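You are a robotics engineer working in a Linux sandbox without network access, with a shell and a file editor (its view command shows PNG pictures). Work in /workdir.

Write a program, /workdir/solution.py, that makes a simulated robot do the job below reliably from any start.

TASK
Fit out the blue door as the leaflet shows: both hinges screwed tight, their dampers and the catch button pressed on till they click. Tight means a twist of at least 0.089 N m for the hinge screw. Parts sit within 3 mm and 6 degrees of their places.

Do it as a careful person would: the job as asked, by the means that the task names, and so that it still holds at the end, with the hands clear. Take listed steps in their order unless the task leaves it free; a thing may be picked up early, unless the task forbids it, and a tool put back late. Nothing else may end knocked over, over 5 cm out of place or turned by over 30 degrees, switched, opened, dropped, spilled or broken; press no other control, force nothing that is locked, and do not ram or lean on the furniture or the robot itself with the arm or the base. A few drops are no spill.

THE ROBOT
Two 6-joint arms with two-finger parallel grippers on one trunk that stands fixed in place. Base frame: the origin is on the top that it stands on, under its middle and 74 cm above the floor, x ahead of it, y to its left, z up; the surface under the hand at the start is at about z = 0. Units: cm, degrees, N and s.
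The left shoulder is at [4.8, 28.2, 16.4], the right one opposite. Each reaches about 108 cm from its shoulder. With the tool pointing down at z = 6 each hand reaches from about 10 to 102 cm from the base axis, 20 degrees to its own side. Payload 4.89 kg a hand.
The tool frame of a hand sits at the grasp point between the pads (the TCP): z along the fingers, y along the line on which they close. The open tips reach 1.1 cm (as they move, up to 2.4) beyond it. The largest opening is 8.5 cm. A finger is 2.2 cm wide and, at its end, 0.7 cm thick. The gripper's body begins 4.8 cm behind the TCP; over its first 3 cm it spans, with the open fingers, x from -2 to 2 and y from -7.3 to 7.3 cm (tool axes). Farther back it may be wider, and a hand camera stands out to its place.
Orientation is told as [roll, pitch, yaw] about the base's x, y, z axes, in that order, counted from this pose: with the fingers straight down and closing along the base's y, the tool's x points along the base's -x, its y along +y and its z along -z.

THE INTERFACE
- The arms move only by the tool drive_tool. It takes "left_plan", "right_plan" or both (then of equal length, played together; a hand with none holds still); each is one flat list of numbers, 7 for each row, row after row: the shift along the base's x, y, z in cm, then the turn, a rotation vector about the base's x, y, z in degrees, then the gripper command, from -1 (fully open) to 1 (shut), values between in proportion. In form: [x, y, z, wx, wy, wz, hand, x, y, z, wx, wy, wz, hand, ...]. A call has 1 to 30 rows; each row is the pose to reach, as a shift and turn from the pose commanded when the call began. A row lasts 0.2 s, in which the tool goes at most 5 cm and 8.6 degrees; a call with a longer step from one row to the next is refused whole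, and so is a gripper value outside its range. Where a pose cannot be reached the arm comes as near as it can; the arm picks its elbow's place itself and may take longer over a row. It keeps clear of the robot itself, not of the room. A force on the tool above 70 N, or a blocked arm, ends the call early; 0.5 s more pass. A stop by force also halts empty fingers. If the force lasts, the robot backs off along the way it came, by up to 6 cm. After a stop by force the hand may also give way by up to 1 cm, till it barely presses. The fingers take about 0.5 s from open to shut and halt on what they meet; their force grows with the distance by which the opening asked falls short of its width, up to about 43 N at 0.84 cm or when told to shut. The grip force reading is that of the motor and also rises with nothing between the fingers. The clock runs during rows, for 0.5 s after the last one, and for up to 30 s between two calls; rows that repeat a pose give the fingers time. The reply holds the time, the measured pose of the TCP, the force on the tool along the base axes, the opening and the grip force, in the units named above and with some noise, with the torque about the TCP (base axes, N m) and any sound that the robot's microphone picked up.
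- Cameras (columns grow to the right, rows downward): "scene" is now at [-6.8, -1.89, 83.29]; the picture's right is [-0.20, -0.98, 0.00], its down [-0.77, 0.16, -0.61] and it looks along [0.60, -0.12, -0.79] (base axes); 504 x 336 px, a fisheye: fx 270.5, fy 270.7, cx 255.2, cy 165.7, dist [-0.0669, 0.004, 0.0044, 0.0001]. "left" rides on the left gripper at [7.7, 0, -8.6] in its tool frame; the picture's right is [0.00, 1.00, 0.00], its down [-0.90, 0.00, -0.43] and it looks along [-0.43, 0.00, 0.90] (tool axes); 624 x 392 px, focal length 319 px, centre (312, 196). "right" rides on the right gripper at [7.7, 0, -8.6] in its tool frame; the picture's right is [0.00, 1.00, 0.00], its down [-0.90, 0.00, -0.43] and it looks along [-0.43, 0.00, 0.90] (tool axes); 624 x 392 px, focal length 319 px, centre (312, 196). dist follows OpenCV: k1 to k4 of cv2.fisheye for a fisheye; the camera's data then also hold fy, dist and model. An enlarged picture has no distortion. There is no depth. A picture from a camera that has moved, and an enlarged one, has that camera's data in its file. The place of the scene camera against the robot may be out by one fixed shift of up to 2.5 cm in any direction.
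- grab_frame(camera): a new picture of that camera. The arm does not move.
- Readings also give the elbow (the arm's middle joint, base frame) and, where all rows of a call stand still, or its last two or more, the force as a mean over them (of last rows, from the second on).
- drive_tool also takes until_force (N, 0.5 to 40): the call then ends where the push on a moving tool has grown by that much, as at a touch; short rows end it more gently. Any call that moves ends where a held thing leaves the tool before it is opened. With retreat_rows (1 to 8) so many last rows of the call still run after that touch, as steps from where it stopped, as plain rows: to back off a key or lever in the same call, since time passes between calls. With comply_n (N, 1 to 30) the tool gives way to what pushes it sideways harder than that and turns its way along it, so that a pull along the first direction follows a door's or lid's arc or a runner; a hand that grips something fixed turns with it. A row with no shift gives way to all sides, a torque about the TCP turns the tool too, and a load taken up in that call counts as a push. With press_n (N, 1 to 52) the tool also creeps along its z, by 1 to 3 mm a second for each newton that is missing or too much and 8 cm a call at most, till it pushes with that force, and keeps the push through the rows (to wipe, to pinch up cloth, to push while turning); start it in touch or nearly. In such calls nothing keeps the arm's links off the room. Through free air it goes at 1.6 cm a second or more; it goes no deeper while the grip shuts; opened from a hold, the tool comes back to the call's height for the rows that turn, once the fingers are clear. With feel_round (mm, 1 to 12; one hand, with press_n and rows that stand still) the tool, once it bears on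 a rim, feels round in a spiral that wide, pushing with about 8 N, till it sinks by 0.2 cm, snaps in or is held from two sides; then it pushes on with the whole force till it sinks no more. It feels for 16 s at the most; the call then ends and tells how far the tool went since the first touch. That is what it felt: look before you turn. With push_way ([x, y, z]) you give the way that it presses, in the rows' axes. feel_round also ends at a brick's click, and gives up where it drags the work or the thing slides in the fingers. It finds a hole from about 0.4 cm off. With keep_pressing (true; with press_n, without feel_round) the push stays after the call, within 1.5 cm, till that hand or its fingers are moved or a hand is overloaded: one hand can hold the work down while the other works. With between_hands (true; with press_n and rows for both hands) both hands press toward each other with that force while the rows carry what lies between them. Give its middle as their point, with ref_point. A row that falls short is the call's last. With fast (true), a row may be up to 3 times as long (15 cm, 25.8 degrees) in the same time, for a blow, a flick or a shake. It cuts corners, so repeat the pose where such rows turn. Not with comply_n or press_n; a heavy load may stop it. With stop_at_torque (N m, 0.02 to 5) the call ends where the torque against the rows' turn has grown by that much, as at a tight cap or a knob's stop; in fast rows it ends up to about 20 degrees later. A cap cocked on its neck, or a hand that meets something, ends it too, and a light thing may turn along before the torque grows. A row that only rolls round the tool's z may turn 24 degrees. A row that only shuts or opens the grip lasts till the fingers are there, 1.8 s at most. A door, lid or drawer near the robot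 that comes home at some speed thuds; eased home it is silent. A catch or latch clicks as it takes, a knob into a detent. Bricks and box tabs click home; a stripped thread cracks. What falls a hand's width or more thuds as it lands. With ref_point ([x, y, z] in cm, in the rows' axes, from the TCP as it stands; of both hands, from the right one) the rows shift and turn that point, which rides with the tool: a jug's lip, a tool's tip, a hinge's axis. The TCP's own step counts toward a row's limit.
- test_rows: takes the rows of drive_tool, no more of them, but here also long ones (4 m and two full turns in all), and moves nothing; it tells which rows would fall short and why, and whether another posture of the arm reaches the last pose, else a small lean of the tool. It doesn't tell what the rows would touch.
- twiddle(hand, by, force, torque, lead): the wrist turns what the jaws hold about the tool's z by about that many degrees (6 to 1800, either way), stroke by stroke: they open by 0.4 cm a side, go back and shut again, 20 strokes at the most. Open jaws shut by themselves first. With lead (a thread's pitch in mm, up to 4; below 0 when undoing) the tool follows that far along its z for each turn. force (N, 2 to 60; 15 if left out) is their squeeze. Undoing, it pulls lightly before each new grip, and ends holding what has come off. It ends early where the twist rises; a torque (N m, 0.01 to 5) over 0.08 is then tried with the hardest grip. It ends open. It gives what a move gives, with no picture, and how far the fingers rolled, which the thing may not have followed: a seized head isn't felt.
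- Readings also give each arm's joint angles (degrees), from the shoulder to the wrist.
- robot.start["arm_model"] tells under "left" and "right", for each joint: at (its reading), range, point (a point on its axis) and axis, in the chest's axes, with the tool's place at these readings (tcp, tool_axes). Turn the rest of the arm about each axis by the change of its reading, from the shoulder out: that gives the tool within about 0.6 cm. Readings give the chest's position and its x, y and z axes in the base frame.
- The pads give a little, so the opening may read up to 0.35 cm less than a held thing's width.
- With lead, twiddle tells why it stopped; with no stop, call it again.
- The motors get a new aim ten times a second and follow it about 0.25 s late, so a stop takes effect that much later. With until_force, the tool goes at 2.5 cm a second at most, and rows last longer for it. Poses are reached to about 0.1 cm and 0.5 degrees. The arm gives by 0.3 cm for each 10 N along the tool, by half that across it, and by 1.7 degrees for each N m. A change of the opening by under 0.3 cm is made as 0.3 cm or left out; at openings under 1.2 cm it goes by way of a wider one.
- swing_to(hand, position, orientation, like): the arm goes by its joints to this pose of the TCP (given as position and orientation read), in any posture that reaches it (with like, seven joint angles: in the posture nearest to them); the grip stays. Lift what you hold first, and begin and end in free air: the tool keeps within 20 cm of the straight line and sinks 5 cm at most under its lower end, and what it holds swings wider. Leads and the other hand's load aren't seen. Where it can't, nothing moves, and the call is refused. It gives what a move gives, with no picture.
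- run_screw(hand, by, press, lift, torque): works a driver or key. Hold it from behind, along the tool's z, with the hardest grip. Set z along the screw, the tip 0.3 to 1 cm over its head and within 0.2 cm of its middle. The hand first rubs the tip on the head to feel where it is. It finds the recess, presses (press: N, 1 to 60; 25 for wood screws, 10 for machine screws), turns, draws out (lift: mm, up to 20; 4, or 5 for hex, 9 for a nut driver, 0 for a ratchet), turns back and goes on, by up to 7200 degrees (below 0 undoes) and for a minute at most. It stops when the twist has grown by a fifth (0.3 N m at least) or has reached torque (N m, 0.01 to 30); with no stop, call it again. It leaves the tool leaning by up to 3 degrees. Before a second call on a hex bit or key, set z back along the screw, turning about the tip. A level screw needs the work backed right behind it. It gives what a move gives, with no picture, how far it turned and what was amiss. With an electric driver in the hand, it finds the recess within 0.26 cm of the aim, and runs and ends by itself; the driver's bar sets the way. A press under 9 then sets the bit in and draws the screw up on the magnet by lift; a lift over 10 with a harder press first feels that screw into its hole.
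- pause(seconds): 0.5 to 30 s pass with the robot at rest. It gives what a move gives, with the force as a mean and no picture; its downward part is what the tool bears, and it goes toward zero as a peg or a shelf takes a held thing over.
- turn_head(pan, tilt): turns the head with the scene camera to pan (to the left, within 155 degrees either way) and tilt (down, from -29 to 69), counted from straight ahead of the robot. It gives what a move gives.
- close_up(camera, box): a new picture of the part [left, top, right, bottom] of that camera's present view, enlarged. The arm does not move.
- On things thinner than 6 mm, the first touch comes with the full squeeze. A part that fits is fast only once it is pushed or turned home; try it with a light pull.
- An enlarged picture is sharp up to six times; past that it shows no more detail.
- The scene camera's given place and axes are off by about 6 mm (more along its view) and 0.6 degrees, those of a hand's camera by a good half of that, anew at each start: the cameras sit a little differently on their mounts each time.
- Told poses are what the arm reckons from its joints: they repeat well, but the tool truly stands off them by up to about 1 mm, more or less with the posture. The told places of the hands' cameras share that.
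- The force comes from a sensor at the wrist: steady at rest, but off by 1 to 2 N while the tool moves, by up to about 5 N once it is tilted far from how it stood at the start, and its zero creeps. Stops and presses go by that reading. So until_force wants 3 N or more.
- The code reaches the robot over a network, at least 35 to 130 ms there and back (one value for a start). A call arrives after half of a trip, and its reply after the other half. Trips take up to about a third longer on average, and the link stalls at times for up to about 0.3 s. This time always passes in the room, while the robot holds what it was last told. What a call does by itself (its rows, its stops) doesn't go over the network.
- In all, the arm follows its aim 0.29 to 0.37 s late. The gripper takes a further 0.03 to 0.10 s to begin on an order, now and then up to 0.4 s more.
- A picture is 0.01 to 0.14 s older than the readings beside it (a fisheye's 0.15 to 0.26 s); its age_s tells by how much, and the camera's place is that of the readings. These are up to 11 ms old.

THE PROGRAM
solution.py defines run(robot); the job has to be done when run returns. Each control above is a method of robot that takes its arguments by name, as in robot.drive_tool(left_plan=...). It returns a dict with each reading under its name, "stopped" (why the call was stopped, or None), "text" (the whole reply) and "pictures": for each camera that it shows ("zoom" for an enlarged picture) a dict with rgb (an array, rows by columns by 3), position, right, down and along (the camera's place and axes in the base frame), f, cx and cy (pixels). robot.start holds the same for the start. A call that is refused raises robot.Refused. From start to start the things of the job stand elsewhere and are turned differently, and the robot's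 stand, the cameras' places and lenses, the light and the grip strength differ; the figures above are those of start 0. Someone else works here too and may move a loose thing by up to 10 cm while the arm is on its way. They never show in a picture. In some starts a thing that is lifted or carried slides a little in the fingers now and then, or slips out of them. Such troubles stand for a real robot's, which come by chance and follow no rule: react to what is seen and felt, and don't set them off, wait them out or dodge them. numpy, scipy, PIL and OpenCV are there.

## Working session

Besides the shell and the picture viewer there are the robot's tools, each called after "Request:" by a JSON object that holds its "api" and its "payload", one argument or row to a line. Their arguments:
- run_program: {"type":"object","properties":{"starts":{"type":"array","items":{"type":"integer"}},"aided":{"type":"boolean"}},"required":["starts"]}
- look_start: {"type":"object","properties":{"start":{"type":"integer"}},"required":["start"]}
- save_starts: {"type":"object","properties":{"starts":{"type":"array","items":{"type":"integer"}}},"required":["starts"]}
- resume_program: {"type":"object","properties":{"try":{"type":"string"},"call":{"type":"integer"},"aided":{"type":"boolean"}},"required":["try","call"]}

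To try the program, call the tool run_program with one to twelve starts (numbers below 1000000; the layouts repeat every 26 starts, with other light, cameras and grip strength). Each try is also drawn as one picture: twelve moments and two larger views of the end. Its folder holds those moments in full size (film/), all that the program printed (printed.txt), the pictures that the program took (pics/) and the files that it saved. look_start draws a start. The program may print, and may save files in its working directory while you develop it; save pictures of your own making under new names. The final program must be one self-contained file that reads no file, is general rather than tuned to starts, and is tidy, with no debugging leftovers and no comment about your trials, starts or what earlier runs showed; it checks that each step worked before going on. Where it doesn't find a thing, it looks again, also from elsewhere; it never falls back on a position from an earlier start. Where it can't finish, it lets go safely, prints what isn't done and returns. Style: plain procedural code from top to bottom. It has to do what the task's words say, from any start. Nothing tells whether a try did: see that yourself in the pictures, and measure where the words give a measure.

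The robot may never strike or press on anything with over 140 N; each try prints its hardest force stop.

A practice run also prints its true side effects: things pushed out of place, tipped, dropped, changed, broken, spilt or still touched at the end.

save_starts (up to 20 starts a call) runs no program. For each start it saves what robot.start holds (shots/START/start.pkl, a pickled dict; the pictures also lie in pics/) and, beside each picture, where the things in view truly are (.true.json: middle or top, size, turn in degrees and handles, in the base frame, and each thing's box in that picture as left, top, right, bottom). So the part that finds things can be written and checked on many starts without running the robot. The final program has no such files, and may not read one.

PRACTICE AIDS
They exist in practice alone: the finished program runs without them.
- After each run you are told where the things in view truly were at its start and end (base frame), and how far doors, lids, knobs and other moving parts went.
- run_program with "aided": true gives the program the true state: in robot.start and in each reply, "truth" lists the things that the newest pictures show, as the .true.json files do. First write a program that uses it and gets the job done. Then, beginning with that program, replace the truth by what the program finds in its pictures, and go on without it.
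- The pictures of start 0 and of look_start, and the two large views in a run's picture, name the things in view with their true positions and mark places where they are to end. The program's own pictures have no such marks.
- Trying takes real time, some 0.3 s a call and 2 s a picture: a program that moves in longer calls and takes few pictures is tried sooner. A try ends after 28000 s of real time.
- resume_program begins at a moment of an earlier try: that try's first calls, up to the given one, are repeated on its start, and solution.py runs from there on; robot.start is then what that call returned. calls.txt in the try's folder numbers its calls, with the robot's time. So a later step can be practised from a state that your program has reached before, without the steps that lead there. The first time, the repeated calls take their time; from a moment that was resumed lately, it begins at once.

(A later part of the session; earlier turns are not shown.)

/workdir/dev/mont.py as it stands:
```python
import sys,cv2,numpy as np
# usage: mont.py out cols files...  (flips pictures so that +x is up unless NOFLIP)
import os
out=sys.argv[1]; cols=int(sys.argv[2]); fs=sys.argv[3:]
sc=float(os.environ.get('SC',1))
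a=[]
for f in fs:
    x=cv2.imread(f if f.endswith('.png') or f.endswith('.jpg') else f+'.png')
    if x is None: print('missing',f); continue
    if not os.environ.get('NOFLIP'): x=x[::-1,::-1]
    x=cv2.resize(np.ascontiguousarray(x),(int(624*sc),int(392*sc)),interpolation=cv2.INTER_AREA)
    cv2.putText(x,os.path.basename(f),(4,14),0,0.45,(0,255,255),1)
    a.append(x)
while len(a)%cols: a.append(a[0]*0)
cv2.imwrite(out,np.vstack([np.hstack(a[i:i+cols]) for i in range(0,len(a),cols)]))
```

Request:
{"api": "run_program", "payload": {
  "starts": [38,39,40,41,42,43,44,45,46,47,48,49],
  "aided": true
}}

```text
start 38: the program ran to its end; ended at 31 s after 32 calls; force stops 0; side effects: none; picture: runs/006_start38/film.png
truly, at the start (base frame, cm): top-box door middle [31.0, 0.0, 0.9], turned -90.0 degrees; concealed hinge middle [27.6, 37.3, 1.9], turned 44.0 degrees; concealed hinge middle [34.2, 23.8, 1.9], turned 118.0 degrees; hinge screw middle [50.9, -28.0, 0.3], turned -39.0 degrees; soft-close damper middle [44.7, 31.5, 1.4], turned -7.0 degrees; soft-close damper middle [23.1, 17.7, 1.0], turned -87.0 degrees; hinge leaflet middle [57.9, 39.8, 13.3], turned -92.0 degrees; hinge parts board middle [30.7, 30.7, 1.1], turned -88.0 degrees; screw parts board middle [30.0, -32.9, 1.0], turned -98.0 degrees; stubby screwdriver middle [23.8, -33.6, 2.6], turned -98.0 degrees
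truly, at the end (base frame, cm): top-box door middle [31.0, 0.0, 0.9], turned -90.0 degrees; concealed hinge middle [27.6, 37.3, 1.9], turned 44.0 degrees; concealed hinge middle [34.2, 23.8, 1.9], turned 118.0 degrees; hinge screw middle [38.0, -16.8, 0.4], turned 139.0 degrees; hinge screw middle [39.1, -23.9, 1.2], turned 65.0 degrees; hinge screw middle [50.9, -28.0, 0.3], turned -39.0 degrees; hinge screw middle [26.8, -37.8, 1.2], turned -138.0 degrees; soft-close damper middle [44.7, 31.5, 1.4], turned -7.0 degrees; soft-close damper middle [23.1, 17.7, 1.0], turned -87.0 degrees; catch button middle [29.9, -26.2, 1.9], turned 119.0 degrees; screw parts board middle [30.0, -32.9, 1.0], turned -98.0 degrees; stubby screwdriver middle [23.8, -33.6, 2.6], turned -98.0 degrees; hinge parts board middle [30.7, 30.7, 1.1], turned -88.0 degrees; hinge leaflet middle [57.9, 39.8, 13.3], turned -92.0 degrees

start 39: the program ran to its end; ended at 34 s after 32 calls; force stops 0; side effects: none; picture: runs/006_start39/film.png
truly, at the start (base frame, cm): top-box door middle [31.2, 9.9, 0.9], turned -91.0 degrees; concealed hinge middle [24.6, 32.6, 2.0], turned 40.0 degrees; hinge screw middle [54.8, -4.0, 0.3], turned 24.0 degrees; soft-close damper middle [42.7, 35.2, 1.9], turned 20.0 degrees; soft-close damper middle [35.3, 31.9, 1.9], turned 64.0 degrees; hinge leaflet middle [58.3, 52.6, 13.3], turned -89.0 degrees; screw parts board middle [31.0, -19.5, 1.0], turned -90.0 degrees; hinge parts board middle [30.2, 39.0, 1.1], turned -95.0 degrees; stubby screwdriver middle [25.0, -21.0, 2.6], turned -90.0 degrees
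truly, at the end (base frame, cm): top-box door middle [31.2, 9.9, 0.9], turned -91.0 degrees; concealed hinge middle [22.2, 50.3, 1.7], turned -66.0 degrees; concealed hinge middle [24.6, 32.6, 2.0], turned 40.0 degrees; hinge screw middle [24.4, -12.7, 1.2], turned -98.0 degrees; hinge screw middle [31.6, -17.8, 1.2], turned 82.0 degrees; hinge screw middle [54.8, -4.0, 0.3], turned 24.0 degrees; hinge screw middle [35.2, -29.8, 1.2], turned -73.0 degrees; soft-close damper middle [42.7, 35.2, 1.9], turned 20.0 degrees; soft-close damper middle [35.3, 31.9, 1.9], turned 64.0 degrees; catch button middle [34.8, -18.0, 1.9], turned -64.0 degrees; screw parts board middle [31.0, -19.5, 1.0], turned -90.0 degrees; stubby screwdriver middle [25.0, -21.0, 2.6], turned -90.0 degrees; hinge parts board middle [30.2, 39.0, 1.1], turned -95.0 degrees; hinge leaflet middle [58.3, 52.6, 13.3], turned -89.0 degrees

start 40: the program ran to its end; ended at 29 s after 32 calls; force stops 0; side effects: none; picture: runs/006_start40/film.png
truly, at the start (base frame, cm): top-box door middle [36.1, 5.5, 0.9], turned -88.0 degrees; concealed hinge middle [27.6, 47.9, 1.2], turned -44.0 degrees; concealed hinge middle [30.5, 29.6, 2.4], turned -83.0 degrees; soft-close damper middle [38.5, 36.7, 1.9], turned -76.0 degrees; soft-close damper middle [45.3, 26.5, 1.9], turned 180.0 degrees; hinge leaflet middle [61.3, 41.4, 13.3], turned -88.0 degrees; screw parts board middle [36.0, -24.5, 1.0], turned -90.0 degrees; stubby screwdriver middle [30.0, -26.0, 2.6], turned -90.0 degrees; hinge parts board middle [34.7, 35.0, 1.1], turned -83.0 degrees
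truly, at the end (base frame, cm): top-box door middle [36.1, 5.5, 0.9], turned -88.0 degrees; concealed hinge middle [27.6, 47.9, 1.2], turned -44.0 degrees; concealed hinge middle [30.5, 29.6, 2.4], turned -83.0 degrees; hinge screw middle [30.0, -15.4, 1.2], turned 18.0 degrees; hinge screw middle [34.5, -19.0, 1.2], turned -146.0 degrees; hinge screw middle [47.7, -17.1, 1.2], turned -18.0 degrees; hinge screw middle [35.7, -28.3, 1.2], turned 9.0 degrees; soft-close damper middle [38.5, 36.7, 1.9], turned -76.0 degrees; soft-close damper middle [45.3, 26.5, 1.9], turned 180.0 degrees; catch button middle [36.9, -23.5, 1.9], turned 101.0 degrees; screw parts board middle [36.0, -24.5, 1.0], turned -90.0 degrees; stubby screwdriver middle [30.0, -26.0, 2.6], turned -90.0 degrees; hinge parts board middle [34.7, 35.0, 1.1], turned -83.0 degrees; hinge leaflet middle [61.3, 41.4, 13.3], turned -88.0 degrees

start 41: the program ran to its end; ended at 33 s after 32 calls; force stops 0; side effects: none; picture: runs/006_start41/film.png
truly, at the start (base frame, cm): top-box door middle [31.0, 0.0, 0.9], turned -90.0 degrees; concealed hinge middle [26.5, 37.5, 2.2], turned 114.0 degrees; concealed hinge middle [25.6, 27.5, 2.4], turned -92.0 degrees; hinge screw middle [55.4, -19.7, 0.3], turned 169.0 degrees; soft-close damper middle [35.5, 33.3, 1.9], turned -78.0 degrees; soft-close damper middle [35.6, 20.5, 1.8], turned 146.0 degrees; hinge leaflet middle [57.1, 43.9, 13.3], turned -87.0 degrees; hinge parts board middle [30.6, 32.1, 1.1], turned -92.0 degrees; screw parts board middle [31.3, -31.0, 1.0], turned -91.0 degrees; stubby screwdriver middle [25.2, -32.5, 2.6], turned -91.0 degrees
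truly, at the end (base frame, cm): top-box door middle [31.0, 0.0, 0.9], turned -90.0 degrees; concealed hinge middle [26.5, 37.5, 2.2], turned 114.0 degrees; concealed hinge middle [25.6, 27.5, 2.4], turned -92.0 degrees; hinge screw middle [39.9, -16.5, 0.4], turned 89.0 degrees; hinge screw middle [35.2, -27.9, 1.2], turned 66.0 degrees; hinge screw middle [55.4, -19.7, 0.3], turned 169.0 degrees; hinge screw middle [38.9, -39.4, 1.2], turned 168.0 degrees; soft-close damper middle [35.5, 33.3, 1.9], turned -78.0 degrees; soft-close damper middle [35.6, 20.5, 1.8], turned 146.0 degrees; catch button middle [39.1, -22.4, 1.9], turned -133.0 degrees; hinge parts board middle [30.6, 32.1, 1.1], turned -92.0 degrees; screw parts board middle [31.3, -31.0, 1.0], turned -91.0 degrees; stubby screwdriver middle [25.2, -32.5, 2.6], turned -91.0 degrees; hinge leaflet middle [57.1, 43.9, 13.3], turned -87.0 degrees

start 42: the program ran to its end; ended at 32 s after 32 calls; force stops 0; side effects: none; picture: runs/006_start42/film.png
truly, at the start (base frame, cm): top-box door middle [30.8, -6.0, 0.9], turned -92.0 degrees; concealed hinge middle [29.6, 34.4, 1.2], turned 148.0 degrees; concealed hinge middle [24.5, 17.3, 1.9], turned -40.0 degrees; hinge screw middle [45.0, -26.6, 0.8], turned -43.0 degrees; soft-close damper middle [42.5, 21.9, 1.9], turned -36.0 degrees; soft-close damper middle [37.2, 13.6, 1.9], turned -133.0 degrees; screw parts board middle [31.0, -34.5, 1.0], turned -90.0 degrees; hinge leaflet middle [56.4, 34.3, 13.3], turned -92.0 degrees; stubby screwdriver middle [25.0, -36.0, 2.6], turned -90.0 degrees; hinge parts board middle [30.1, 24.1, 1.1], turned -91.0 degrees
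truly, at the end (base frame, cm): top-box door middle [30.8, -6.0, 0.9], turned -92.0 degrees; concealed hinge middle [29.6, 34.4, 1.2], turned 148.0 degrees; concealed hinge middle [24.5, 17.3, 1.9], turned -40.0 degrees; hinge screw middle [36.4, -25.9, 1.2], turned 66.0 degrees; hinge screw middle [26.8, -28.5, 1.2], turned -47.0 degrees; hinge screw middle [45.0, -26.6, 0.8], turned -43.0 degrees; hinge screw middle [30.9, -39.9, 1.2], turned 2.0 degrees; soft-close damper middle [42.5, 21.9, 1.9], turned -36.0 degrees; soft-close damper middle [37.2, 13.6, 1.9], turned -133.0 degrees; catch button middle [28.1, -24.9, 1.9], turned -147.0 degrees; stubby screwdriver middle [25.0, -36.0, 2.6], turned -90.0 degrees; screw parts board middle [31.0, -34.5, 1.0], turned -90.0 degrees; hinge parts board middle [30.1, 24.1, 1.1], turned -91.0 degrees; hinge leaflet middle [56.4, 34.3, 13.3], turned -92.0 degrees

start 43: the program ran to its end; ended at 31 s after 32 calls; force stops 0; side effects: none; picture: runs/006_start43/film.png
truly, at the start (base frame, cm): top-box door middle [33.0, 5.7, 0.9], turned -91.0 degrees; concealed hinge middle [38.1, 47.0, 1.2], turned -91.0 degrees; concealed hinge middle [31.3, 33.5, 1.9], turned -94.0 degrees; hinge screw middle [50.0, -18.5, 0.3], turned -36.0 degrees; soft-close damper middle [48.5, 25.7, 1.9], turned -165.0 degrees; soft-close damper middle [39.2, 23.7, 1.4], turned 98.0 degrees; hinge leaflet middle [62.1, 48.7, 13.3], turned -89.0 degrees; screw parts board middle [35.6, -26.0, 1.0], turned -90.0 degrees; hinge parts board middle [36.0, 34.5, 1.1], turned -90.0 degrees; stubby screwdriver middle [29.6, -27.5, 2.6], turned -90.0 degrees
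truly, at the end (base frame, cm): top-box door middle [33.0, 5.7, 0.9], turned -91.0 degrees; concealed hinge middle [38.1, 47.0, 1.2], turned -91.0 degrees; concealed hinge middle [31.3, 33.5, 1.9], turned -94.0 degrees; hinge screw middle [31.4, -13.7, 0.3], turned -67.0 degrees; hinge screw middle [38.2, -16.1, 1.2], turned -126.0 degrees; hinge screw middle [50.0, -18.5, 0.3], turned -36.0 degrees; hinge screw middle [37.4, -36.2, 1.2], turned -136.0 degrees; soft-close damper middle [48.5, 25.7, 1.9], turned -165.0 degrees; soft-close damper middle [39.2, 23.7, 1.4], turned 98.0 degrees; catch button middle [41.6, -22.7, 1.9], turned 165.0 degrees; screw parts board middle [35.6, -26.0, 1.0], turned -90.0 degrees; hinge parts board middle [36.0, 34.5, 1.1], turned -90.0 degrees; stubby screwdriver middle [29.6, -27.5, 2.6], turned -90.0 degrees; hinge leaflet middle [62.1, 48.7, 13.3], turned -89.0 degrees

start 44: the program ran to its end; ended at 30 s after 32 calls; force stops 0; side effects: none; picture: runs/006_start44/film.png
truly, at the start (base frame, cm): top-box door middle [27.9, -4.5, 0.9], turned -94.0 degrees; concealed hinge middle [21.1, 35.1, 1.8], turned 102.0 degrees; concealed hinge middle [21.3, 18.5, 2.1], turned 1.0 degrees; hinge screw middle [47.5, -25.0, 0.3], turned -105.0 degrees; soft-close damper middle [43.8, 22.5, 1.9], turned -25.0 degrees; soft-close damper middle [35.0, 17.3, 1.9], turned 114.0 degrees; hinge leaflet middle [57.4, 30.8, 13.3], turned -89.0 degrees; screw parts board middle [31.0, -34.5, 1.0], turned -90.0 degrees; hinge parts board middle [31.0, 24.5, 1.1], turned -90.0 degrees; stubby screwdriver middle [25.0, -36.0, 2.6], turned -90.0 degrees
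truly, at the end (base frame, cm): top-box door middle [27.9, -4.5, 0.9], turned -94.0 degrees; concealed hinge middle [21.1, 35.1, 1.8], turned 102.0 degrees; concealed hinge middle [21.3, 18.5, 2.1], turned 1.0 degrees; hinge screw middle [34.3, -22.6, 0.4], turned 13.0 degrees; hinge screw middle [30.7, -22.9, 0.4], turned -116.0 degrees; hinge screw middle [47.5, -25.0, 0.3], turned -105.0 degrees; hinge screw middle [35.7, -44.9, 1.2], turned -134.0 degrees; soft-close damper middle [43.8, 22.5, 1.9], turned -25.0 degrees; soft-close damper middle [35.0, 17.3, 1.9], turned 114.0 degrees; catch button middle [32.4, -33.0, 1.9], turned 145.0 degrees; screw parts board middle [31.0, -34.5, 1.0], turned -90.0 degrees; stubby screwdriver middle [25.0, -36.0, 2.6], turned -90.0 degrees; hinge parts board middle [31.0, 24.5, 1.1], turned -90.0 degrees; hinge leaflet middle [57.4, 30.8, 13.3], turned -89.0 degrees

start 45: the program ran to its end; ended at 32 s after 32 calls; force stops 0; side effects: none; picture: runs/006_start45/film.png
truly, at the start (base frame, cm): top-box door middle [31.0, 0.0, 0.9], turned -90.0 degrees; concealed hinge middle [30.8, 40.4, 1.2], turned -143.0 degrees; concealed hinge middle [23.1, 23.2, 2.4], turned -15.0 degrees; hinge screw middle [57.2, -25.1, 0.4], turned 17.0 degrees; soft-close damper middle [50.4, 14.1, 1.0], turned 163.0 degrees; soft-close damper middle [32.6, 26.3, 1.9], turned -178.0 degrees; hinge leaflet middle [58.8, 40.8, 13.3], turned -90.0 degrees; screw parts board middle [31.0, -29.5, 1.0], turned -90.0 degrees; hinge parts board middle [31.0, 29.5, 1.1], turned -90.0 degrees; stubby screwdriver middle [25.0, -31.0, 2.6], turned -90.0 degrees
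truly, at the end (base frame, cm): top-box door middle [31.0, 0.0, 0.9], turned -90.0 degrees; concealed hinge middle [30.8, 40.4, 1.2], turned -143.0 degrees; concealed hinge middle [23.1, 23.2, 2.4], turned -15.0 degrees; hinge screw middle [33.5, -16.9, 0.3], turned 159.0 degrees; hinge screw middle [23.6, -17.4, 0.3], turned -128.0 degrees; hinge screw middle [34.4, -37.5, 1.2], turned -30.0 degrees; soft-close damper middle [50.4, 14.1, 1.0], turned 163.0 degrees; soft-close damper middle [32.6, 26.3, 1.9], turned -178.0 degrees; catch button middle [22.8, -21.0, 1.9], turned 44.0 degrees; stubby screwdriver middle [25.0, -31.0, 2.6], turned -90.0 degrees; hinge parts board middle [31.0, 29.5, 1.1], turned -90.0 degrees; screw parts board middle [31.0, -29.5, 1.0], turned -90.0 degrees; hinge leaflet middle [58.8, 40.8, 13.3], turned -90.0 degrees

start 46: the program ran to its end; ended at 30 s after 32 calls; force stops 0; side effects: none; picture: runs/006_start46/film.png
truly, at the start (base frame, cm): top-box door middle [34.3, -4.4, 0.9], turned -90.0 degrees; concealed hinge middle [23.5, 29.3, 1.6], turned -83.0 degrees; concealed hinge middle [31.7, 16.9, 2.2], turned 72.0 degrees; hinge screw middle [45.3, -22.1, 0.9], turned 77.0 degrees; soft-close damper middle [41.9, 25.2, 1.9], turned 21.0 degrees; soft-close damper middle [43.1, 19.7, 1.9], turned -90.0 degrees; hinge leaflet middle [62.4, 37.7, 13.3], turned -88.0 degrees; hinge parts board middle [36.0, 24.5, 1.1], turned -90.0 degrees; screw parts board middle [36.0, -34.5, 1.0], turned -90.0 degrees; stubby screwdriver middle [30.0, -36.0, 2.6], turned -90.0 degrees
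truly, at the end (base frame, cm): top-box door middle [34.3, -4.4, 0.9], turned -90.0 degrees; concealed hinge middle [23.5, 29.3, 1.6], turned -83.0 degrees; concealed hinge middle [31.7, 16.9, 2.2], turned 72.0 degrees; hinge screw middle [45.3, -22.1, 0.9], turned 77.0 degrees; hinge screw middle [40.4, -23.0, 0.3], turned 33.0 degrees; hinge screw middle [39.9, -35.3, 1.2], turned 98.0 degrees; hinge screw middle [43.7, -46.7, 0.3], turned 143.0 degrees; soft-close damper middle [41.9, 25.2, 1.9], turned 21.0 degrees; soft-close damper middle [43.1, 19.7, 1.9], turned -90.0 degrees; catch button middle [35.7, -27.1, 1.9], turned 155.0 degrees; screw parts board middle [36.0, -34.5, 1.0], turned -90.0 degrees; stubby screwdriver middle [30.0, -36.0, 2.6], turned -90.0 degrees; hinge parts board middle [36.0, 24.5, 1.1], turned -90.0 degrees; hinge leaflet middle [62.4, 37.7, 13.3], turned -88.0 degrees

start 47: the program ran to its end; ended at 34 s after 32 calls; force stops 0; side effects: none; picture: runs/006_start47/film.png
truly, at the start (base frame, cm): top-box door middle [36.0, 0.0, 0.9], turned -90.0 degrees; concealed hinge middle [24.7, 42.0, 1.7], turned 61.0 degrees; concealed hinge middle [30.8, 26.1, 2.2], turned 80.0 degrees; hinge screw middle [41.2, -17.1, 0.4], turned 46.0 degrees; hinge screw middle [52.7, -29.3, 0.3], turned -95.0 degrees; hinge screw middle [43.1, -42.1, 0.9], turned -81.0 degrees; soft-close damper middle [54.1, 13.4, 1.0], turned 21.0 degrees; soft-close damper middle [32.1, 18.7, 1.4], turned -76.0 degrees; hinge leaflet middle [60.5, 42.5, 13.3], turned -93.0 degrees; screw parts board middle [36.4, -30.3, 1.0], turned -87.0 degrees; stubby screwdriver middle [30.5, -32.1, 2.6], turned -87.0 degrees; hinge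 parts board middle [32.8, 30.3, 1.1], turned -93.0 degrees
truly, at the end (base frame, cm): top-box door middle [36.0, 0.0, 0.9], turned -90.0 degrees; concealed hinge middle [24.7, 42.0, 1.7], turned 61.0 degrees; concealed hinge middle [30.8, 26.1, 2.2], turned 80.0 degrees; hinge screw middle [31.9, -22.2, 1.2], turned -144.0 degrees; hinge screw middle [41.2, -17.1, 0.4], turned 46.0 degrees; hinge screw middle [52.7, -29.3, 0.3], turned -95.0 degrees; hinge screw middle [43.1, -42.1, 0.9], turned -81.0 degrees; soft-close damper middle [54.1, 13.4, 1.0], turned 21.0 degrees; soft-close damper middle [32.1, 18.7, 1.4], turned -76.0 degrees; catch button middle [34.9, -28.4, 1.9], turned -86.0 degrees; screw parts board middle [36.4, -30.3, 1.0], turned -87.0 degrees; stubby screwdriver middle [30.5, -32.1, 2.6], turned -87.0 degrees; hinge parts board middle [32.8, 30.3, 1.1], turned -93.0 degrees; hinge leaflet middle [60.5, 42.5, 13.3], turned -93.0 degrees

start 48: the program ran to its end; ended at 32 s after 32 calls; force stops 0; side effects: none; picture: runs/006_start48/film.png
truly, at the start (base frame, cm): top-box door middle [36.0, -5.0, 0.9], turned -90.0 degrees; concealed hinge middle [38.9, 38.3, 1.3], turned 3.0 degrees; concealed hinge middle [25.3, 15.4, 1.7], turned 90.0 degrees; hinge screw middle [57.1, -24.0, 0.4], turned -44.0 degrees; soft-close damper middle [48.0, 24.2, 1.9], turned 130.0 degrees; soft-close damper middle [40.0, 16.7, 1.9], turned 93.0 degrees; hinge leaflet middle [62.5, 36.2, 13.3], turned -88.0 degrees; screw parts board middle [36.0, -34.5, 1.0], turned -90.0 degrees; hinge parts board middle [36.0, 24.5, 1.1], turned -90.0 degrees; stubby screwdriver middle [30.0, -36.0, 2.6], turned -90.0 degrees
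truly, at the end (base frame, cm): top-box door middle [36.0, -5.0, 0.9], turned -90.0 degrees; concealed hinge middle [38.9, 38.3, 1.3], turned 3.0 degrees; concealed hinge middle [25.3, 15.4, 1.7], turned 90.0 degrees; hinge screw middle [36.9, -24.1, 1.2], turned -153.0 degrees; hinge screw middle [34.5, -30.3, 1.2], turned 60.0 degrees; hinge screw middle [36.2, -37.6, 1.2], turned -117.0 degrees; soft-close damper middle [48.0, 24.2, 1.9], turned 130.0 degrees; soft-close damper middle [40.0, 16.7, 1.9], turned 93.0 degrees; catch button middle [30.3, -24.1, 1.9], turned -5.0 degrees; stubby screwdriver middle [30.0, -36.0, 2.6], turned -90.0 degrees; hinge parts board middle [36.0, 24.5, 1.1], turned -90.0 degrees; screw parts board middle [36.0, -34.5, 1.0], turned -90.0 degrees; hinge leaflet middle [62.5, 36.2, 13.3], turned -88.0 degrees

start 49: the program ran to its end; ended at 32 s after 32 calls; force stops 0; side effects: none; picture: runs/006_start49/film.png
truly, at the start (base frame, cm): top-box door middle [31.7, -11.0, 0.9], turned -90.0 degrees; concealed hinge middle [34.0, 23.9, 1.9], turned -143.0 degrees; concealed hinge middle [32.0, 13.4, 2.4], turned -82.0 degrees; hinge screw middle [41.3, -33.8, 1.2], turned 31.0 degrees; hinge screw middle [50.5, -41.0, 0.4], turned 79.0 degrees; hinge screw middle [41.4, -46.1, 1.2], turned 23.0 degrees; soft-close damper middle [49.2, 24.1, 1.4], turned -148.0 degrees; soft-close damper middle [45.2, 10.0, 1.9], turned -147.0 degrees; screw parts board middle [35.2, -40.0, 1.0], turned -88.0 degrees; stubby screwdriver middle [29.3, -41.7, 2.6], turned -88.0 degrees; hinge leaflet middle [62.7, 28.0, 13.3], turned -90.0 degrees; hinge parts board middle [36.0, 18.9, 1.1], turned -82.0 degrees
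truly, at the end (base frame, cm): top-box door middle [31.7, -11.0, 0.9], turned -90.0 degrees; concealed hinge middle [34.0, 23.9, 1.9], turned -143.0 degrees; concealed hinge middle [32.0, 13.4, 2.4], turned -82.0 degrees; hinge screw middle [34.7, -28.0, 0.3], turned 88.0 degrees; hinge screw middle [41.3, -33.8, 1.2], turned 31.0 degrees; hinge screw middle [50.5, -41.0, 0.4], turned 79.0 degrees; hinge screw middle [41.4, -46.1, 1.2], turned 23.0 degrees; soft-close damper middle [49.2, 24.1, 1.4], turned -148.0 degrees; soft-close damper middle [45.2, 10.0, 1.9], turned -147.0 degrees; catch button middle [35.6, -38.5, 1.9], turned -85.0 degrees; screw parts board middle [35.2, -40.0, 1.0], turned -88.0 degrees; stubby screwdriver middle [29.3, -41.7, 2.6], turned -88.0 degrees; hinge parts board middle [36.0, 18.9, 1.1], turned -82.0 degrees; hinge leaflet middle [62.7, 28.0, 13.3], turned -90.0 degrees
```

Request:
{"api": "run_program", "payload": {
  "starts": [50,51],
  "aided": true
}}

```text
start 50: the program ran to its end; ended at 28 s after 32 calls; force stops 0; side effects: none; picture: runs/007_start50/film.png
truly, at the start (base frame, cm): top-box door middle [36.1, 3.5, 0.9], turned -90.0 degrees; concealed hinge middle [28.2, 32.9, 2.2], turned 75.0 degrees; hinge screw middle [46.0, -19.4, 1.2], turned 24.0 degrees; hinge screw middle [55.0, -15.8, 0.3], turned -150.0 degrees; soft-close damper middle [41.8, 38.6, 1.9], turned -99.0 degrees; soft-close damper middle [41.3, 32.6, 1.9], turned -165.0 degrees; catch button middle [31.2, -19.0, 1.9], turned 98.0 degrees; hinge leaflet middle [62.5, 44.1, 13.3], turned -88.0 degrees; hinge parts board middle [34.0, 35.0, 1.1], turned -99.0 degrees; screw parts board middle [35.1,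 -25.8, 1.0], turned -97.0 degrees; stubby screwdriver middle [28.9, -26.5, 2.6], turned -97.0 degrees
truly, at the end (base frame, cm): top-box door middle [36.1, 3.5, 0.9], turned -90.0 degrees; concealed hinge middle [24.2, 44.0, 2.2], turned -121.0 degrees; concealed hinge middle [28.2, 32.9, 2.2], turned 75.0 degrees; hinge screw middle [46.0, -19.4, 1.2], turned 24.0 degrees; hinge screw middle [37.3, -17.2, 1.2], turned 20.0 degrees; hinge screw middle [55.0, -15.8, 0.3], turned -150.0 degrees; hinge screw middle [34.8, -27.5, 1.2], turned -163.0 degrees; soft-close damper middle [41.8, 38.6, 1.9], turned -99.0 degrees; soft-close damper middle [41.3, 32.6, 1.9], turned -165.0 degrees; catch button middle [31.2, -19.0, 1.9], turned 98.0 degrees; screw parts board middle [35.1, -25.8, 1.0], turned -97.0 degrees; stubby screwdriver middle [28.9, -26.5, 2.6], turned -97.0 degrees; hinge parts board middle [34.0, 35.0, 1.1], turned -99.0 degrees; hinge leaflet middle [62.5, 44.1, 13.3], turned -88.0 degrees

start 51: the program ran to its end; ended at 28 s after 32 calls; force stops 0; side effects: none; picture: runs/007_start51/film.png
truly, at the start (base frame, cm): top-box door middle [28.0, -0.8, 0.9], turned -89.0 degrees; concealed hinge middle [32.5, 26.1, 1.9], turned 80.0 degrees; soft-close damper middle [43.6, 29.2, 1.9], turned 37.0 degrees; soft-close damper middle [39.9, 18.3, 1.9], turned -15.0 degrees; hinge leaflet middle [58.3, 38.3, 13.3], turned -89.0 degrees; hinge parts board middle [30.5, 29.8, 1.1], turned -92.0 degrees; screw parts board middle [31.0, -29.5, 1.0], turned -90.0 degrees
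truly, at the end (base frame, cm): top-box door middle [28.0, -0.8, 0.9], turned -89.0 degrees; concealed hinge middle [23.9, 43.2, 1.2], turned -64.0 degrees; concealed hinge middle [32.5, 26.1, 1.9], turned 80.0 degrees; hinge screw middle [30.3, -22.1, 1.2], turned -129.0 degrees; hinge screw middle [33.5, -30.9, 1.2], turned 89.0 degrees; hinge screw middle [30.5, -32.2, 1.2], turned -18.0 degrees; soft-close damper middle [43.6, 29.2, 1.9], turned 37.0 degrees; soft-close damper middle [39.9, 18.3, 1.9], turned -15.0 degrees; catch button middle [30.4, -27.2, 1.9], turned 167.0 degrees; stubby screwdriver middle [25.0, -31.0, 2.6], turned -90.0 degrees; screw parts board middle [31.0, -29.5, 1.0], turned -90.0 degrees; hinge parts board middle [30.5, 29.8, 1.1], turned -92.0 degrees; hinge leaflet middle [58.3, 38.3, 13.3], turned -89.0 degrees
```

```bash
cd /workdir; cat runs/005_start35/printed.txt | head -20; cat runs/005_start35/calls.txt | head; python3 -c "
import pickle
for s in range(26):
    r=pickle.load(open(f'shots/{s}/start.pkl','rb'))
    print(s,r['left_position'],r['left_orientation'],r['right_position'],r['right_orientation'],r['chest position'],r['head pan, tilt'],r['pictures']['left']['f'],r['pictures']['right']['f'],r['pictures']['scene']['position'])
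"
```

```text
1 2.9 s drive_tool
2 4.4 s drive_tool
3 4.5 s grab_frame
4 6.4 s drive_tool
5 6.5 s grab_frame
6 8.8 s drive_tool
7 8.9 s grab_frame
8 11.7 s drive_tool
9 11.8 s grab_frame
10 13.5 s drive_tool
0 [56.68, 24.27, 32.85] [0.0, 0.0, -0.1] [55.21, -29.69, 33.01] [0.0, 0.0, 0.0] [0.0, -0.0, 16.39] [-11.6, 52.1] 319.4 319.4 [-6.8  -1.89 83.29]
1 [55.56, 7.4, 33.21] [-0.1, -0.1, 0.1] [53.17, -31.55, 26.26] [0.0, 0.0, 0.0] [-0.0, 0.02, 16.4] [22.8, 68.8] 319.4 319.4 [-9.82  2.59 80.94]
2 [59.69, 13.09, 29.11] [0.0, 0.1, 0.0] [56.93, -34.79, 26.94] [0.0, 0.0, 0.0] [0.0, 0.01, 16.4] [-31.2, 68.8] 319.4 319.4 [-10.26  -3.47  80.94]
3 [51.53, 22.22, 32.78] [0.0, 0.0, 0.0] [56.64, -35.43, 25.6] [0.0, 0.0, 0.0] [-0.01, 0.0, 16.4] [-12.7, 64.7] 319.4 319.4 [-8.76 -1.64 81.44]
4 [54.79, 11.98, 32.24] [-0.1, 0.0, -0.1] [56.37, -26.07, 29.66] [0.1, 0.1, 0.0] [-0.0, -0.0, 16.39] [-9.5, 68.8] 319.4 319.4 [-9.39 -1.11 80.94]
5 [52.05, 21.06, 28.29] [0.0, 0.0, -0.1] [53.38, -17.2, 30.99] [0.1, 0.0, -0.1] [0.0, -0.0, 16.41] [-4.3, 68.8] 319.4 319.4 [-9.31 -0.49 80.94]
6 [55.92, 4.39, 25.44] [0.0, 0.0, 0.0] [61.31, -40.99, 28.4] [0.0, -0.1, 0.1] [0.01, -0.0, 16.4] [-7.8, 68.8] 319.4 319.4 [-9.35 -0.91 80.94]
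7 [53.59, 16.73, 26.06] [0.0, -0.1, 0.0] [64.37, -32.95, 26.39] [0.0, 0.0, 0.0] [-0.0, -0.02, 16.42] [4.1, 57.1] 319.4 319.4 [-7.37  0.62 82.51]
8 [55.01, 11.01, 28.6] [0.0, 0.0, 0.0] [67.31, -41.02, 28.36] [-0.1, 0.0, 0.0] [-0.01, -0.01, 16.39] [-23.8, 68.8] 319.4 319.4 [-9.86 -2.71 80.94]
9 [60.33, 17.41, 29.58] [0.0, 0.0, 0.0] [65.63, -42.05, 32.4] [0.0, 0.0, -0.1] [0.01, -0.01, 16.38] [8.2, 68.8] 319.4 319.4 [-9.35  0.96 80.94]
10 [54.73, 12.33, 31.37] [0.0, 0.0, 0.0] [56.54, -35.34, 27.5] [0.0, 0.0, 0.0] [-0.01, -0.01, 16.41] [25.5, 58.0] 319.4 319.4 [-8.3   3.67 82.37]
11 [52.61, 19.42, 29.76] [0.0, 0.1, 0.0] [69.5, -35.28, 24.92] [-0.1, 0.0, 0.0] [-0.0, 0.0, 16.39] [-7.1, 44.4] 319.4 319.4 [-5.69 -1.28 84.63]
12 [54.63, 12.75, 32.66] [0.0, 0.0, 0.0] [61.15, -33.07, 33.49] [0.0, -0.1, 0.0] [-0.01, -0.02, 16.4] [32.1, 58.9] 319.4 319.4 [-8.9   4.46 82.24]
13 [53.52, 40.07, 25.06] [0.0, 0.0, 0.0] [53.4, -17.03, 26.79] [0.0, 0.0, 0.0] [-0.0, -0.0, 16.41] [-11.2, 64.0] 319.4 319.4 [-8.59 -1.47 81.53]
14 [50.46, 24.58, 29.28] [0.0, 0.0, 0.0] [69.62, -27.2, 24.47] [0.0, 0.0, -0.1] [-0.01, -0.0, 16.41] [7.5, 68.8] 319.4 319.4 [-9.34  0.88 80.94]
15 [53.44, 17.15, 28.27] [0.0, -0.1, 0.0] [54.79, -30.36, 25.11] [0.0, 0.1, 0.0] [0.01, -0.01, 16.38] [15.4, 68.8] 319.4 319.4 [-9.53  1.78 80.94]
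16 [63.97, 9.99, 29.18] [0.0, 0.0, 0.0] [52.88, -40.32, 28.03] [0.0, 0.0, 0.0] [-0.0, 0.0, 16.42] [-19.3, 51.9] 319.4 319.4 [-7.11 -3.1  83.32]
17 [49.6, 26.39, 32.73] [0.0, -0.1, 0.0] [60.95, -14.83, 25.87] [0.1, 0.0, 0.0] [0.01, -0.01, 16.42] [-12.4, 68.8] 319.4 319.4 [-9.44 -1.44 80.95]
18 [61.49, 8.98, 27.46] [0.0, 0.0, 0.0] [60.33, -46.82, 26.25] [0.0, 0.0, -0.1] [-0.01, -0.01, 16.41] [19.6, 60.9] 319.4 319.4 [-8.4   2.7  81.95]
19 [62.11, 27.07, 27.19] [0.0, -0.1, -0.1] [62.14, -34.87, 28.88] [0.0, 0.0, -0.1] [-0.01, 0.01, 16.39] [-2.6, 46.5] 319.4 319.4 [-5.89 -0.45 84.24]
20 [63.16, 18.22, 26.5] [0.0, 0.0, 0.0] [53.05, -42.13, 29.54] [0.0, 0.0, 0.0] [0.01, -0.0, 16.4] [-9.0, 65.2] 319.4 319.4 [-8.75 -1.16 81.38]
21 [54.17, 14.66, 29.43] [0.0, 0.0, 0.0] [56.45, -22.96, 24.73] [0.0, -0.1, 0.0] [0.01, 0.01, 16.41] [9.2, 53.8] 319.4 319.4 [-6.95  1.47 83.03]
22 [55.78, 6.25, 27.59] [0.0, 0.0, 0.0] [48.47, -28.22, 33.43] [0.0, 0.0, -0.1] [0.0, 0.0, 16.38] [4.7, 51.9] 319.4 319.4 [-6.6   0.78 83.34]
23 [64.43, 6.29, 25.41] [0.0, 0.0, 0.0] [58.67, -45.47, 26.74] [0.0, -0.1, 0.0] [0.0, -0.0, 16.41] [-13.2, 62.5] 319.4 319.4 [-8.41 -1.78 81.73]
24 [66.36, 30.44, 28.61] [0.1, -0.1, -0.1] [54.51, -13.11, 25.49] [0.0, 0.0, 0.0] [-0.01, 0.01, 16.4] [0.1, 68.8] 319.4 319.4 [-9.290e+00  1.000e-02  8.094e+01]
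25 [51.25, 22.88, 27.45] [0.0, 0.0, 0.0] [53.17, -27.84, 30.55] [0.0, 0.0, -0.1] [-0.0, 0.02, 16.4] [-9.9, 68.8] 319.4 319.4 [-9.39 -1.15 80.94]
```

```bash
cd /workdir; mkdir -p data; for d in runs/00[567]_start*; do s=${d##*start}; ln -sfn ../$d data/$s; done
python3 - <<'EOF'
import json,collections
tl=collections.defaultdict(list)
for s in range(26,52):
    t=json.load(open(f'/workdir/data/{s}/seen.json'))
    for x in t:
        tl[x['name']].append((s-26,x['tilt'],x['centre'][2]))
for k in ['concealed hinge','soft-close damper','catch button','hinge screw']:
    print(k,len(tl[k]),collections.Counter((b,c) for a,b,c in tl[k]))
print([x for x in tl['hinge screw'] if x[1] not in (78,79) or x[2] not in (0.3,0.4,1.2)])
EOF
SC=0.33 python3 dev/mont.py /tmp/a.png 7 data/*/hinge?a.png;  SC=0.33 python3 dev/mont.py /tmp/b.png 7 data/*/damper?a.png
```

```text
concealed hinge 54 Counter({(18, 1.9): 14, (7, 2.2): 6, (27, 1.7): 5, (0, 2.4): 5, (9, 2.1): 3, (24, 1.2): 2, (28, 1.2): 2, (12, 2.1): 2, (22, 1.2): 2, (13, 2.0): 2, (8, 2.2): 2, (21, 1.2): 1, (25, 1.2): 1, (10, 1.2): 1, (21, 1.8): 1, (9, 1.2): 1, (1, 2.4): 1, (2, 1.6): 1, (22, 1.3): 1, (25, 1.7): 1})
soft-close damper 52 Counter({(0, 1.9): 38, (26, 1.4): 8, (0, 1.0): 4, (90, 1.2): 1, (24, 1.8): 1})
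catch button 26 Counter({(0, 1.9): 23, (0, 1.0): 2, (90, 1.0): 1})
hinge screw 104 Counter({(79, 1.2): 58, (79, 0.3): 23, (78, 0.4): 14, (180, 0.9): 4, (0, 1.8): 1, (78, 1.3): 1, (70, 1.2): 1, (117, 0.8): 1, (79, 0.4): 1})
[(1, 0, 1.8), (2, 78, 1.3), (6, 180, 0.9), (9, 180, 0.9), (11, 70, 1.2), (16, 117, 0.8), (20, 180, 0.9), (21, 180, 0.9)]
```

View /tmp/a.png

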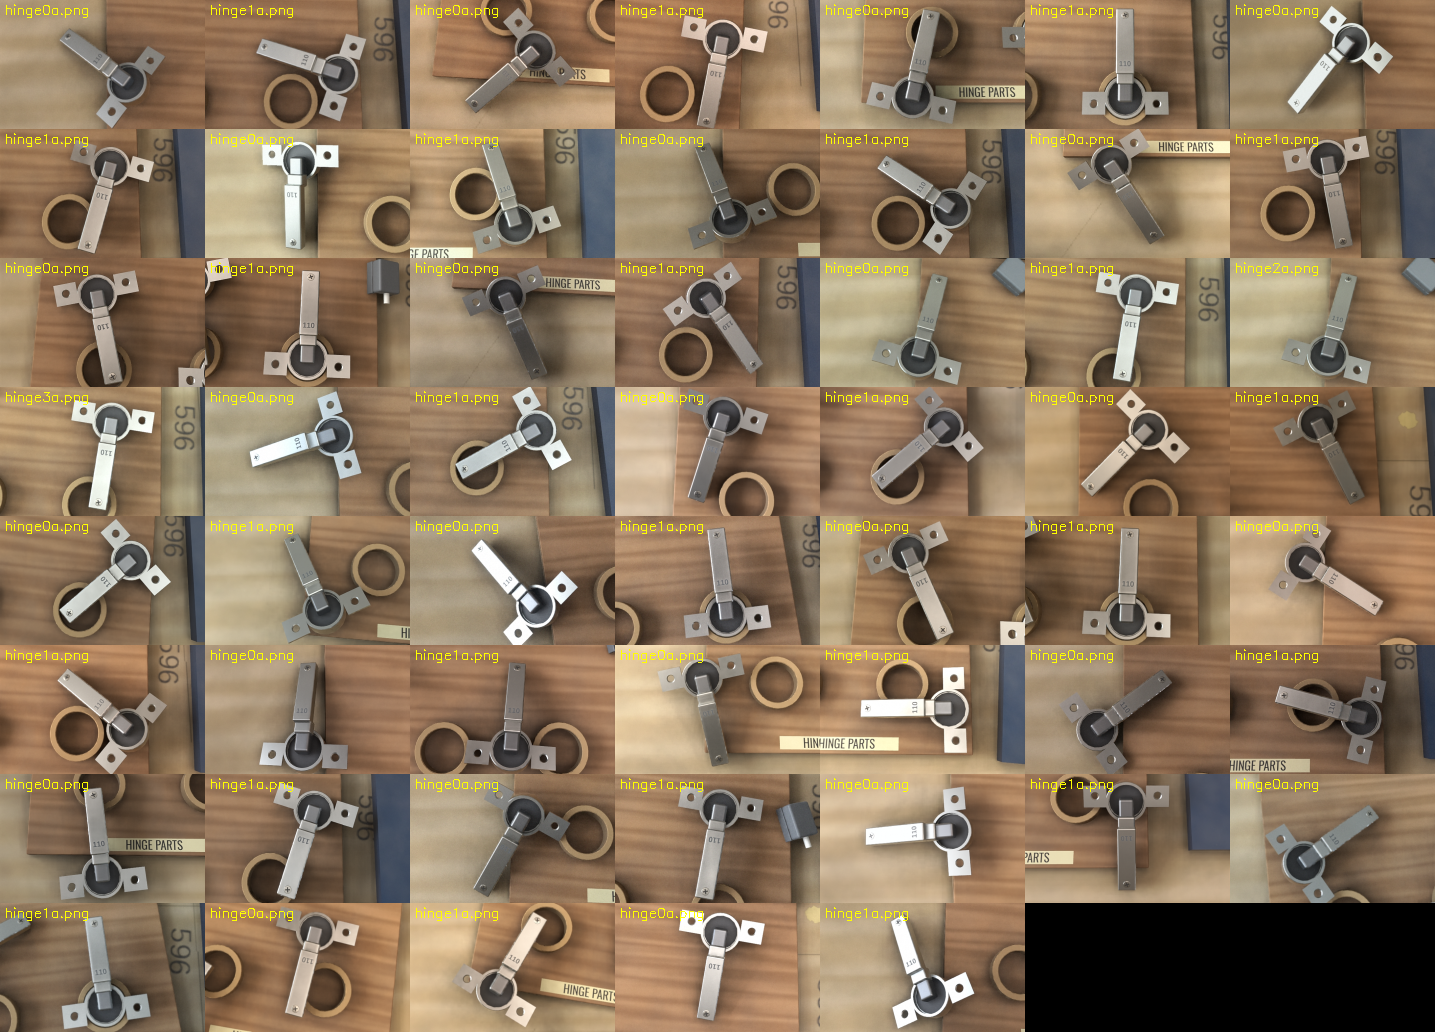

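View /tmp/b.png

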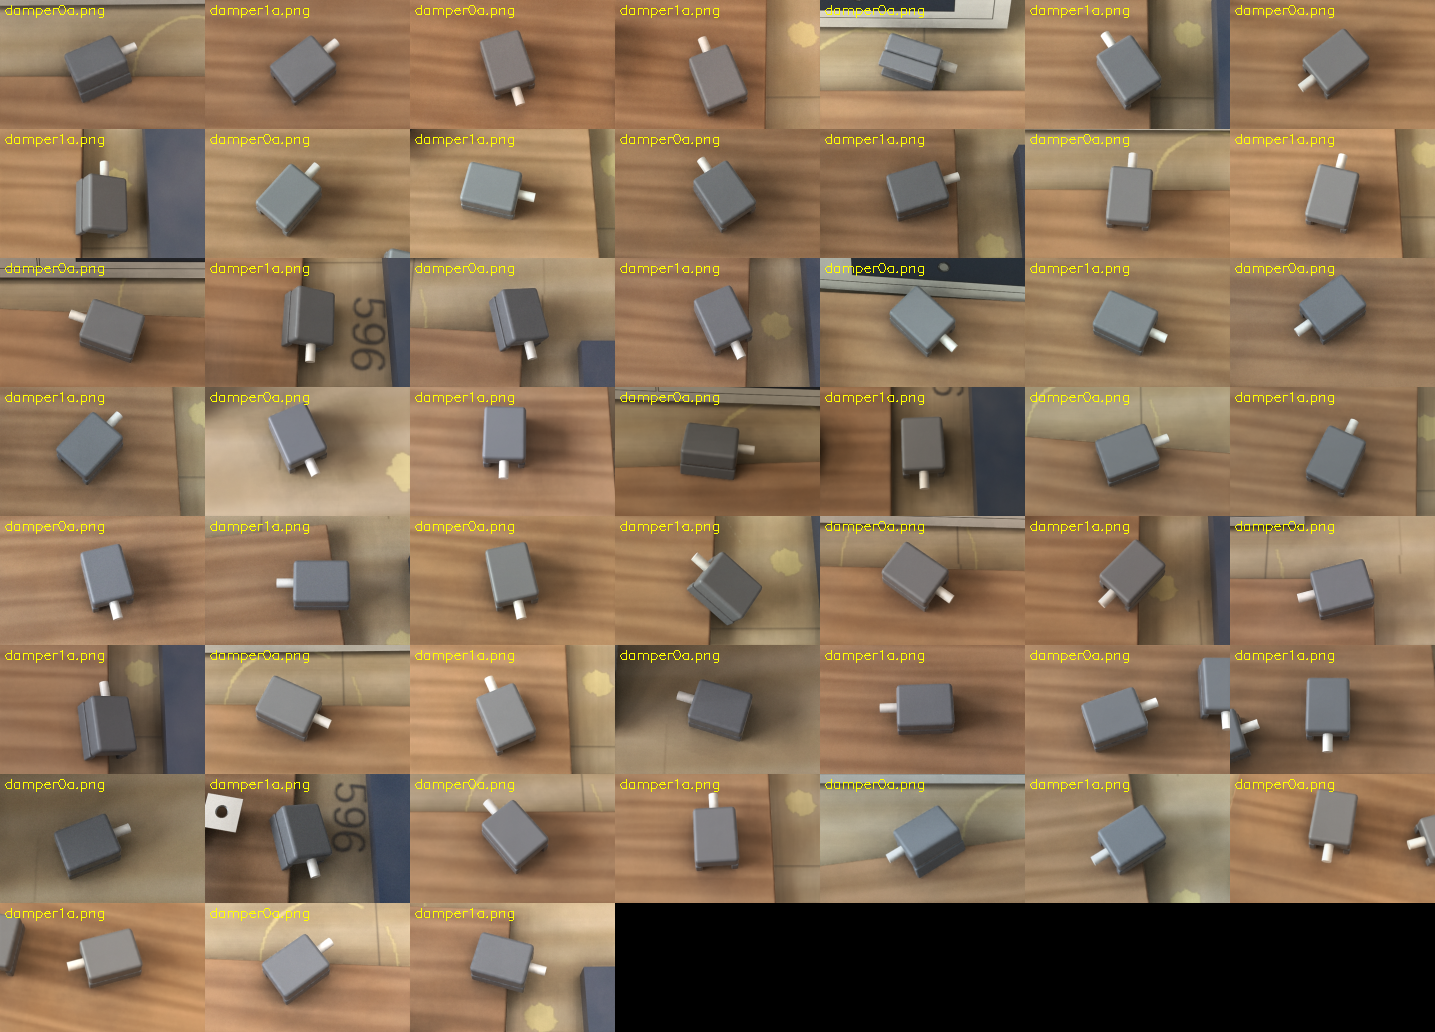

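```bash
cd /workdir; SC=0.22 python3 dev/mont.py /tmp/a.png 11 data/*/screw?a.png data/*/button?a.png; SC=0.6 python3 dev/mont.py /tmp/b.png 4 data/{28,32,35,42}/s{l0,r0,r1,r2}.png
```

```text
(no output)
```

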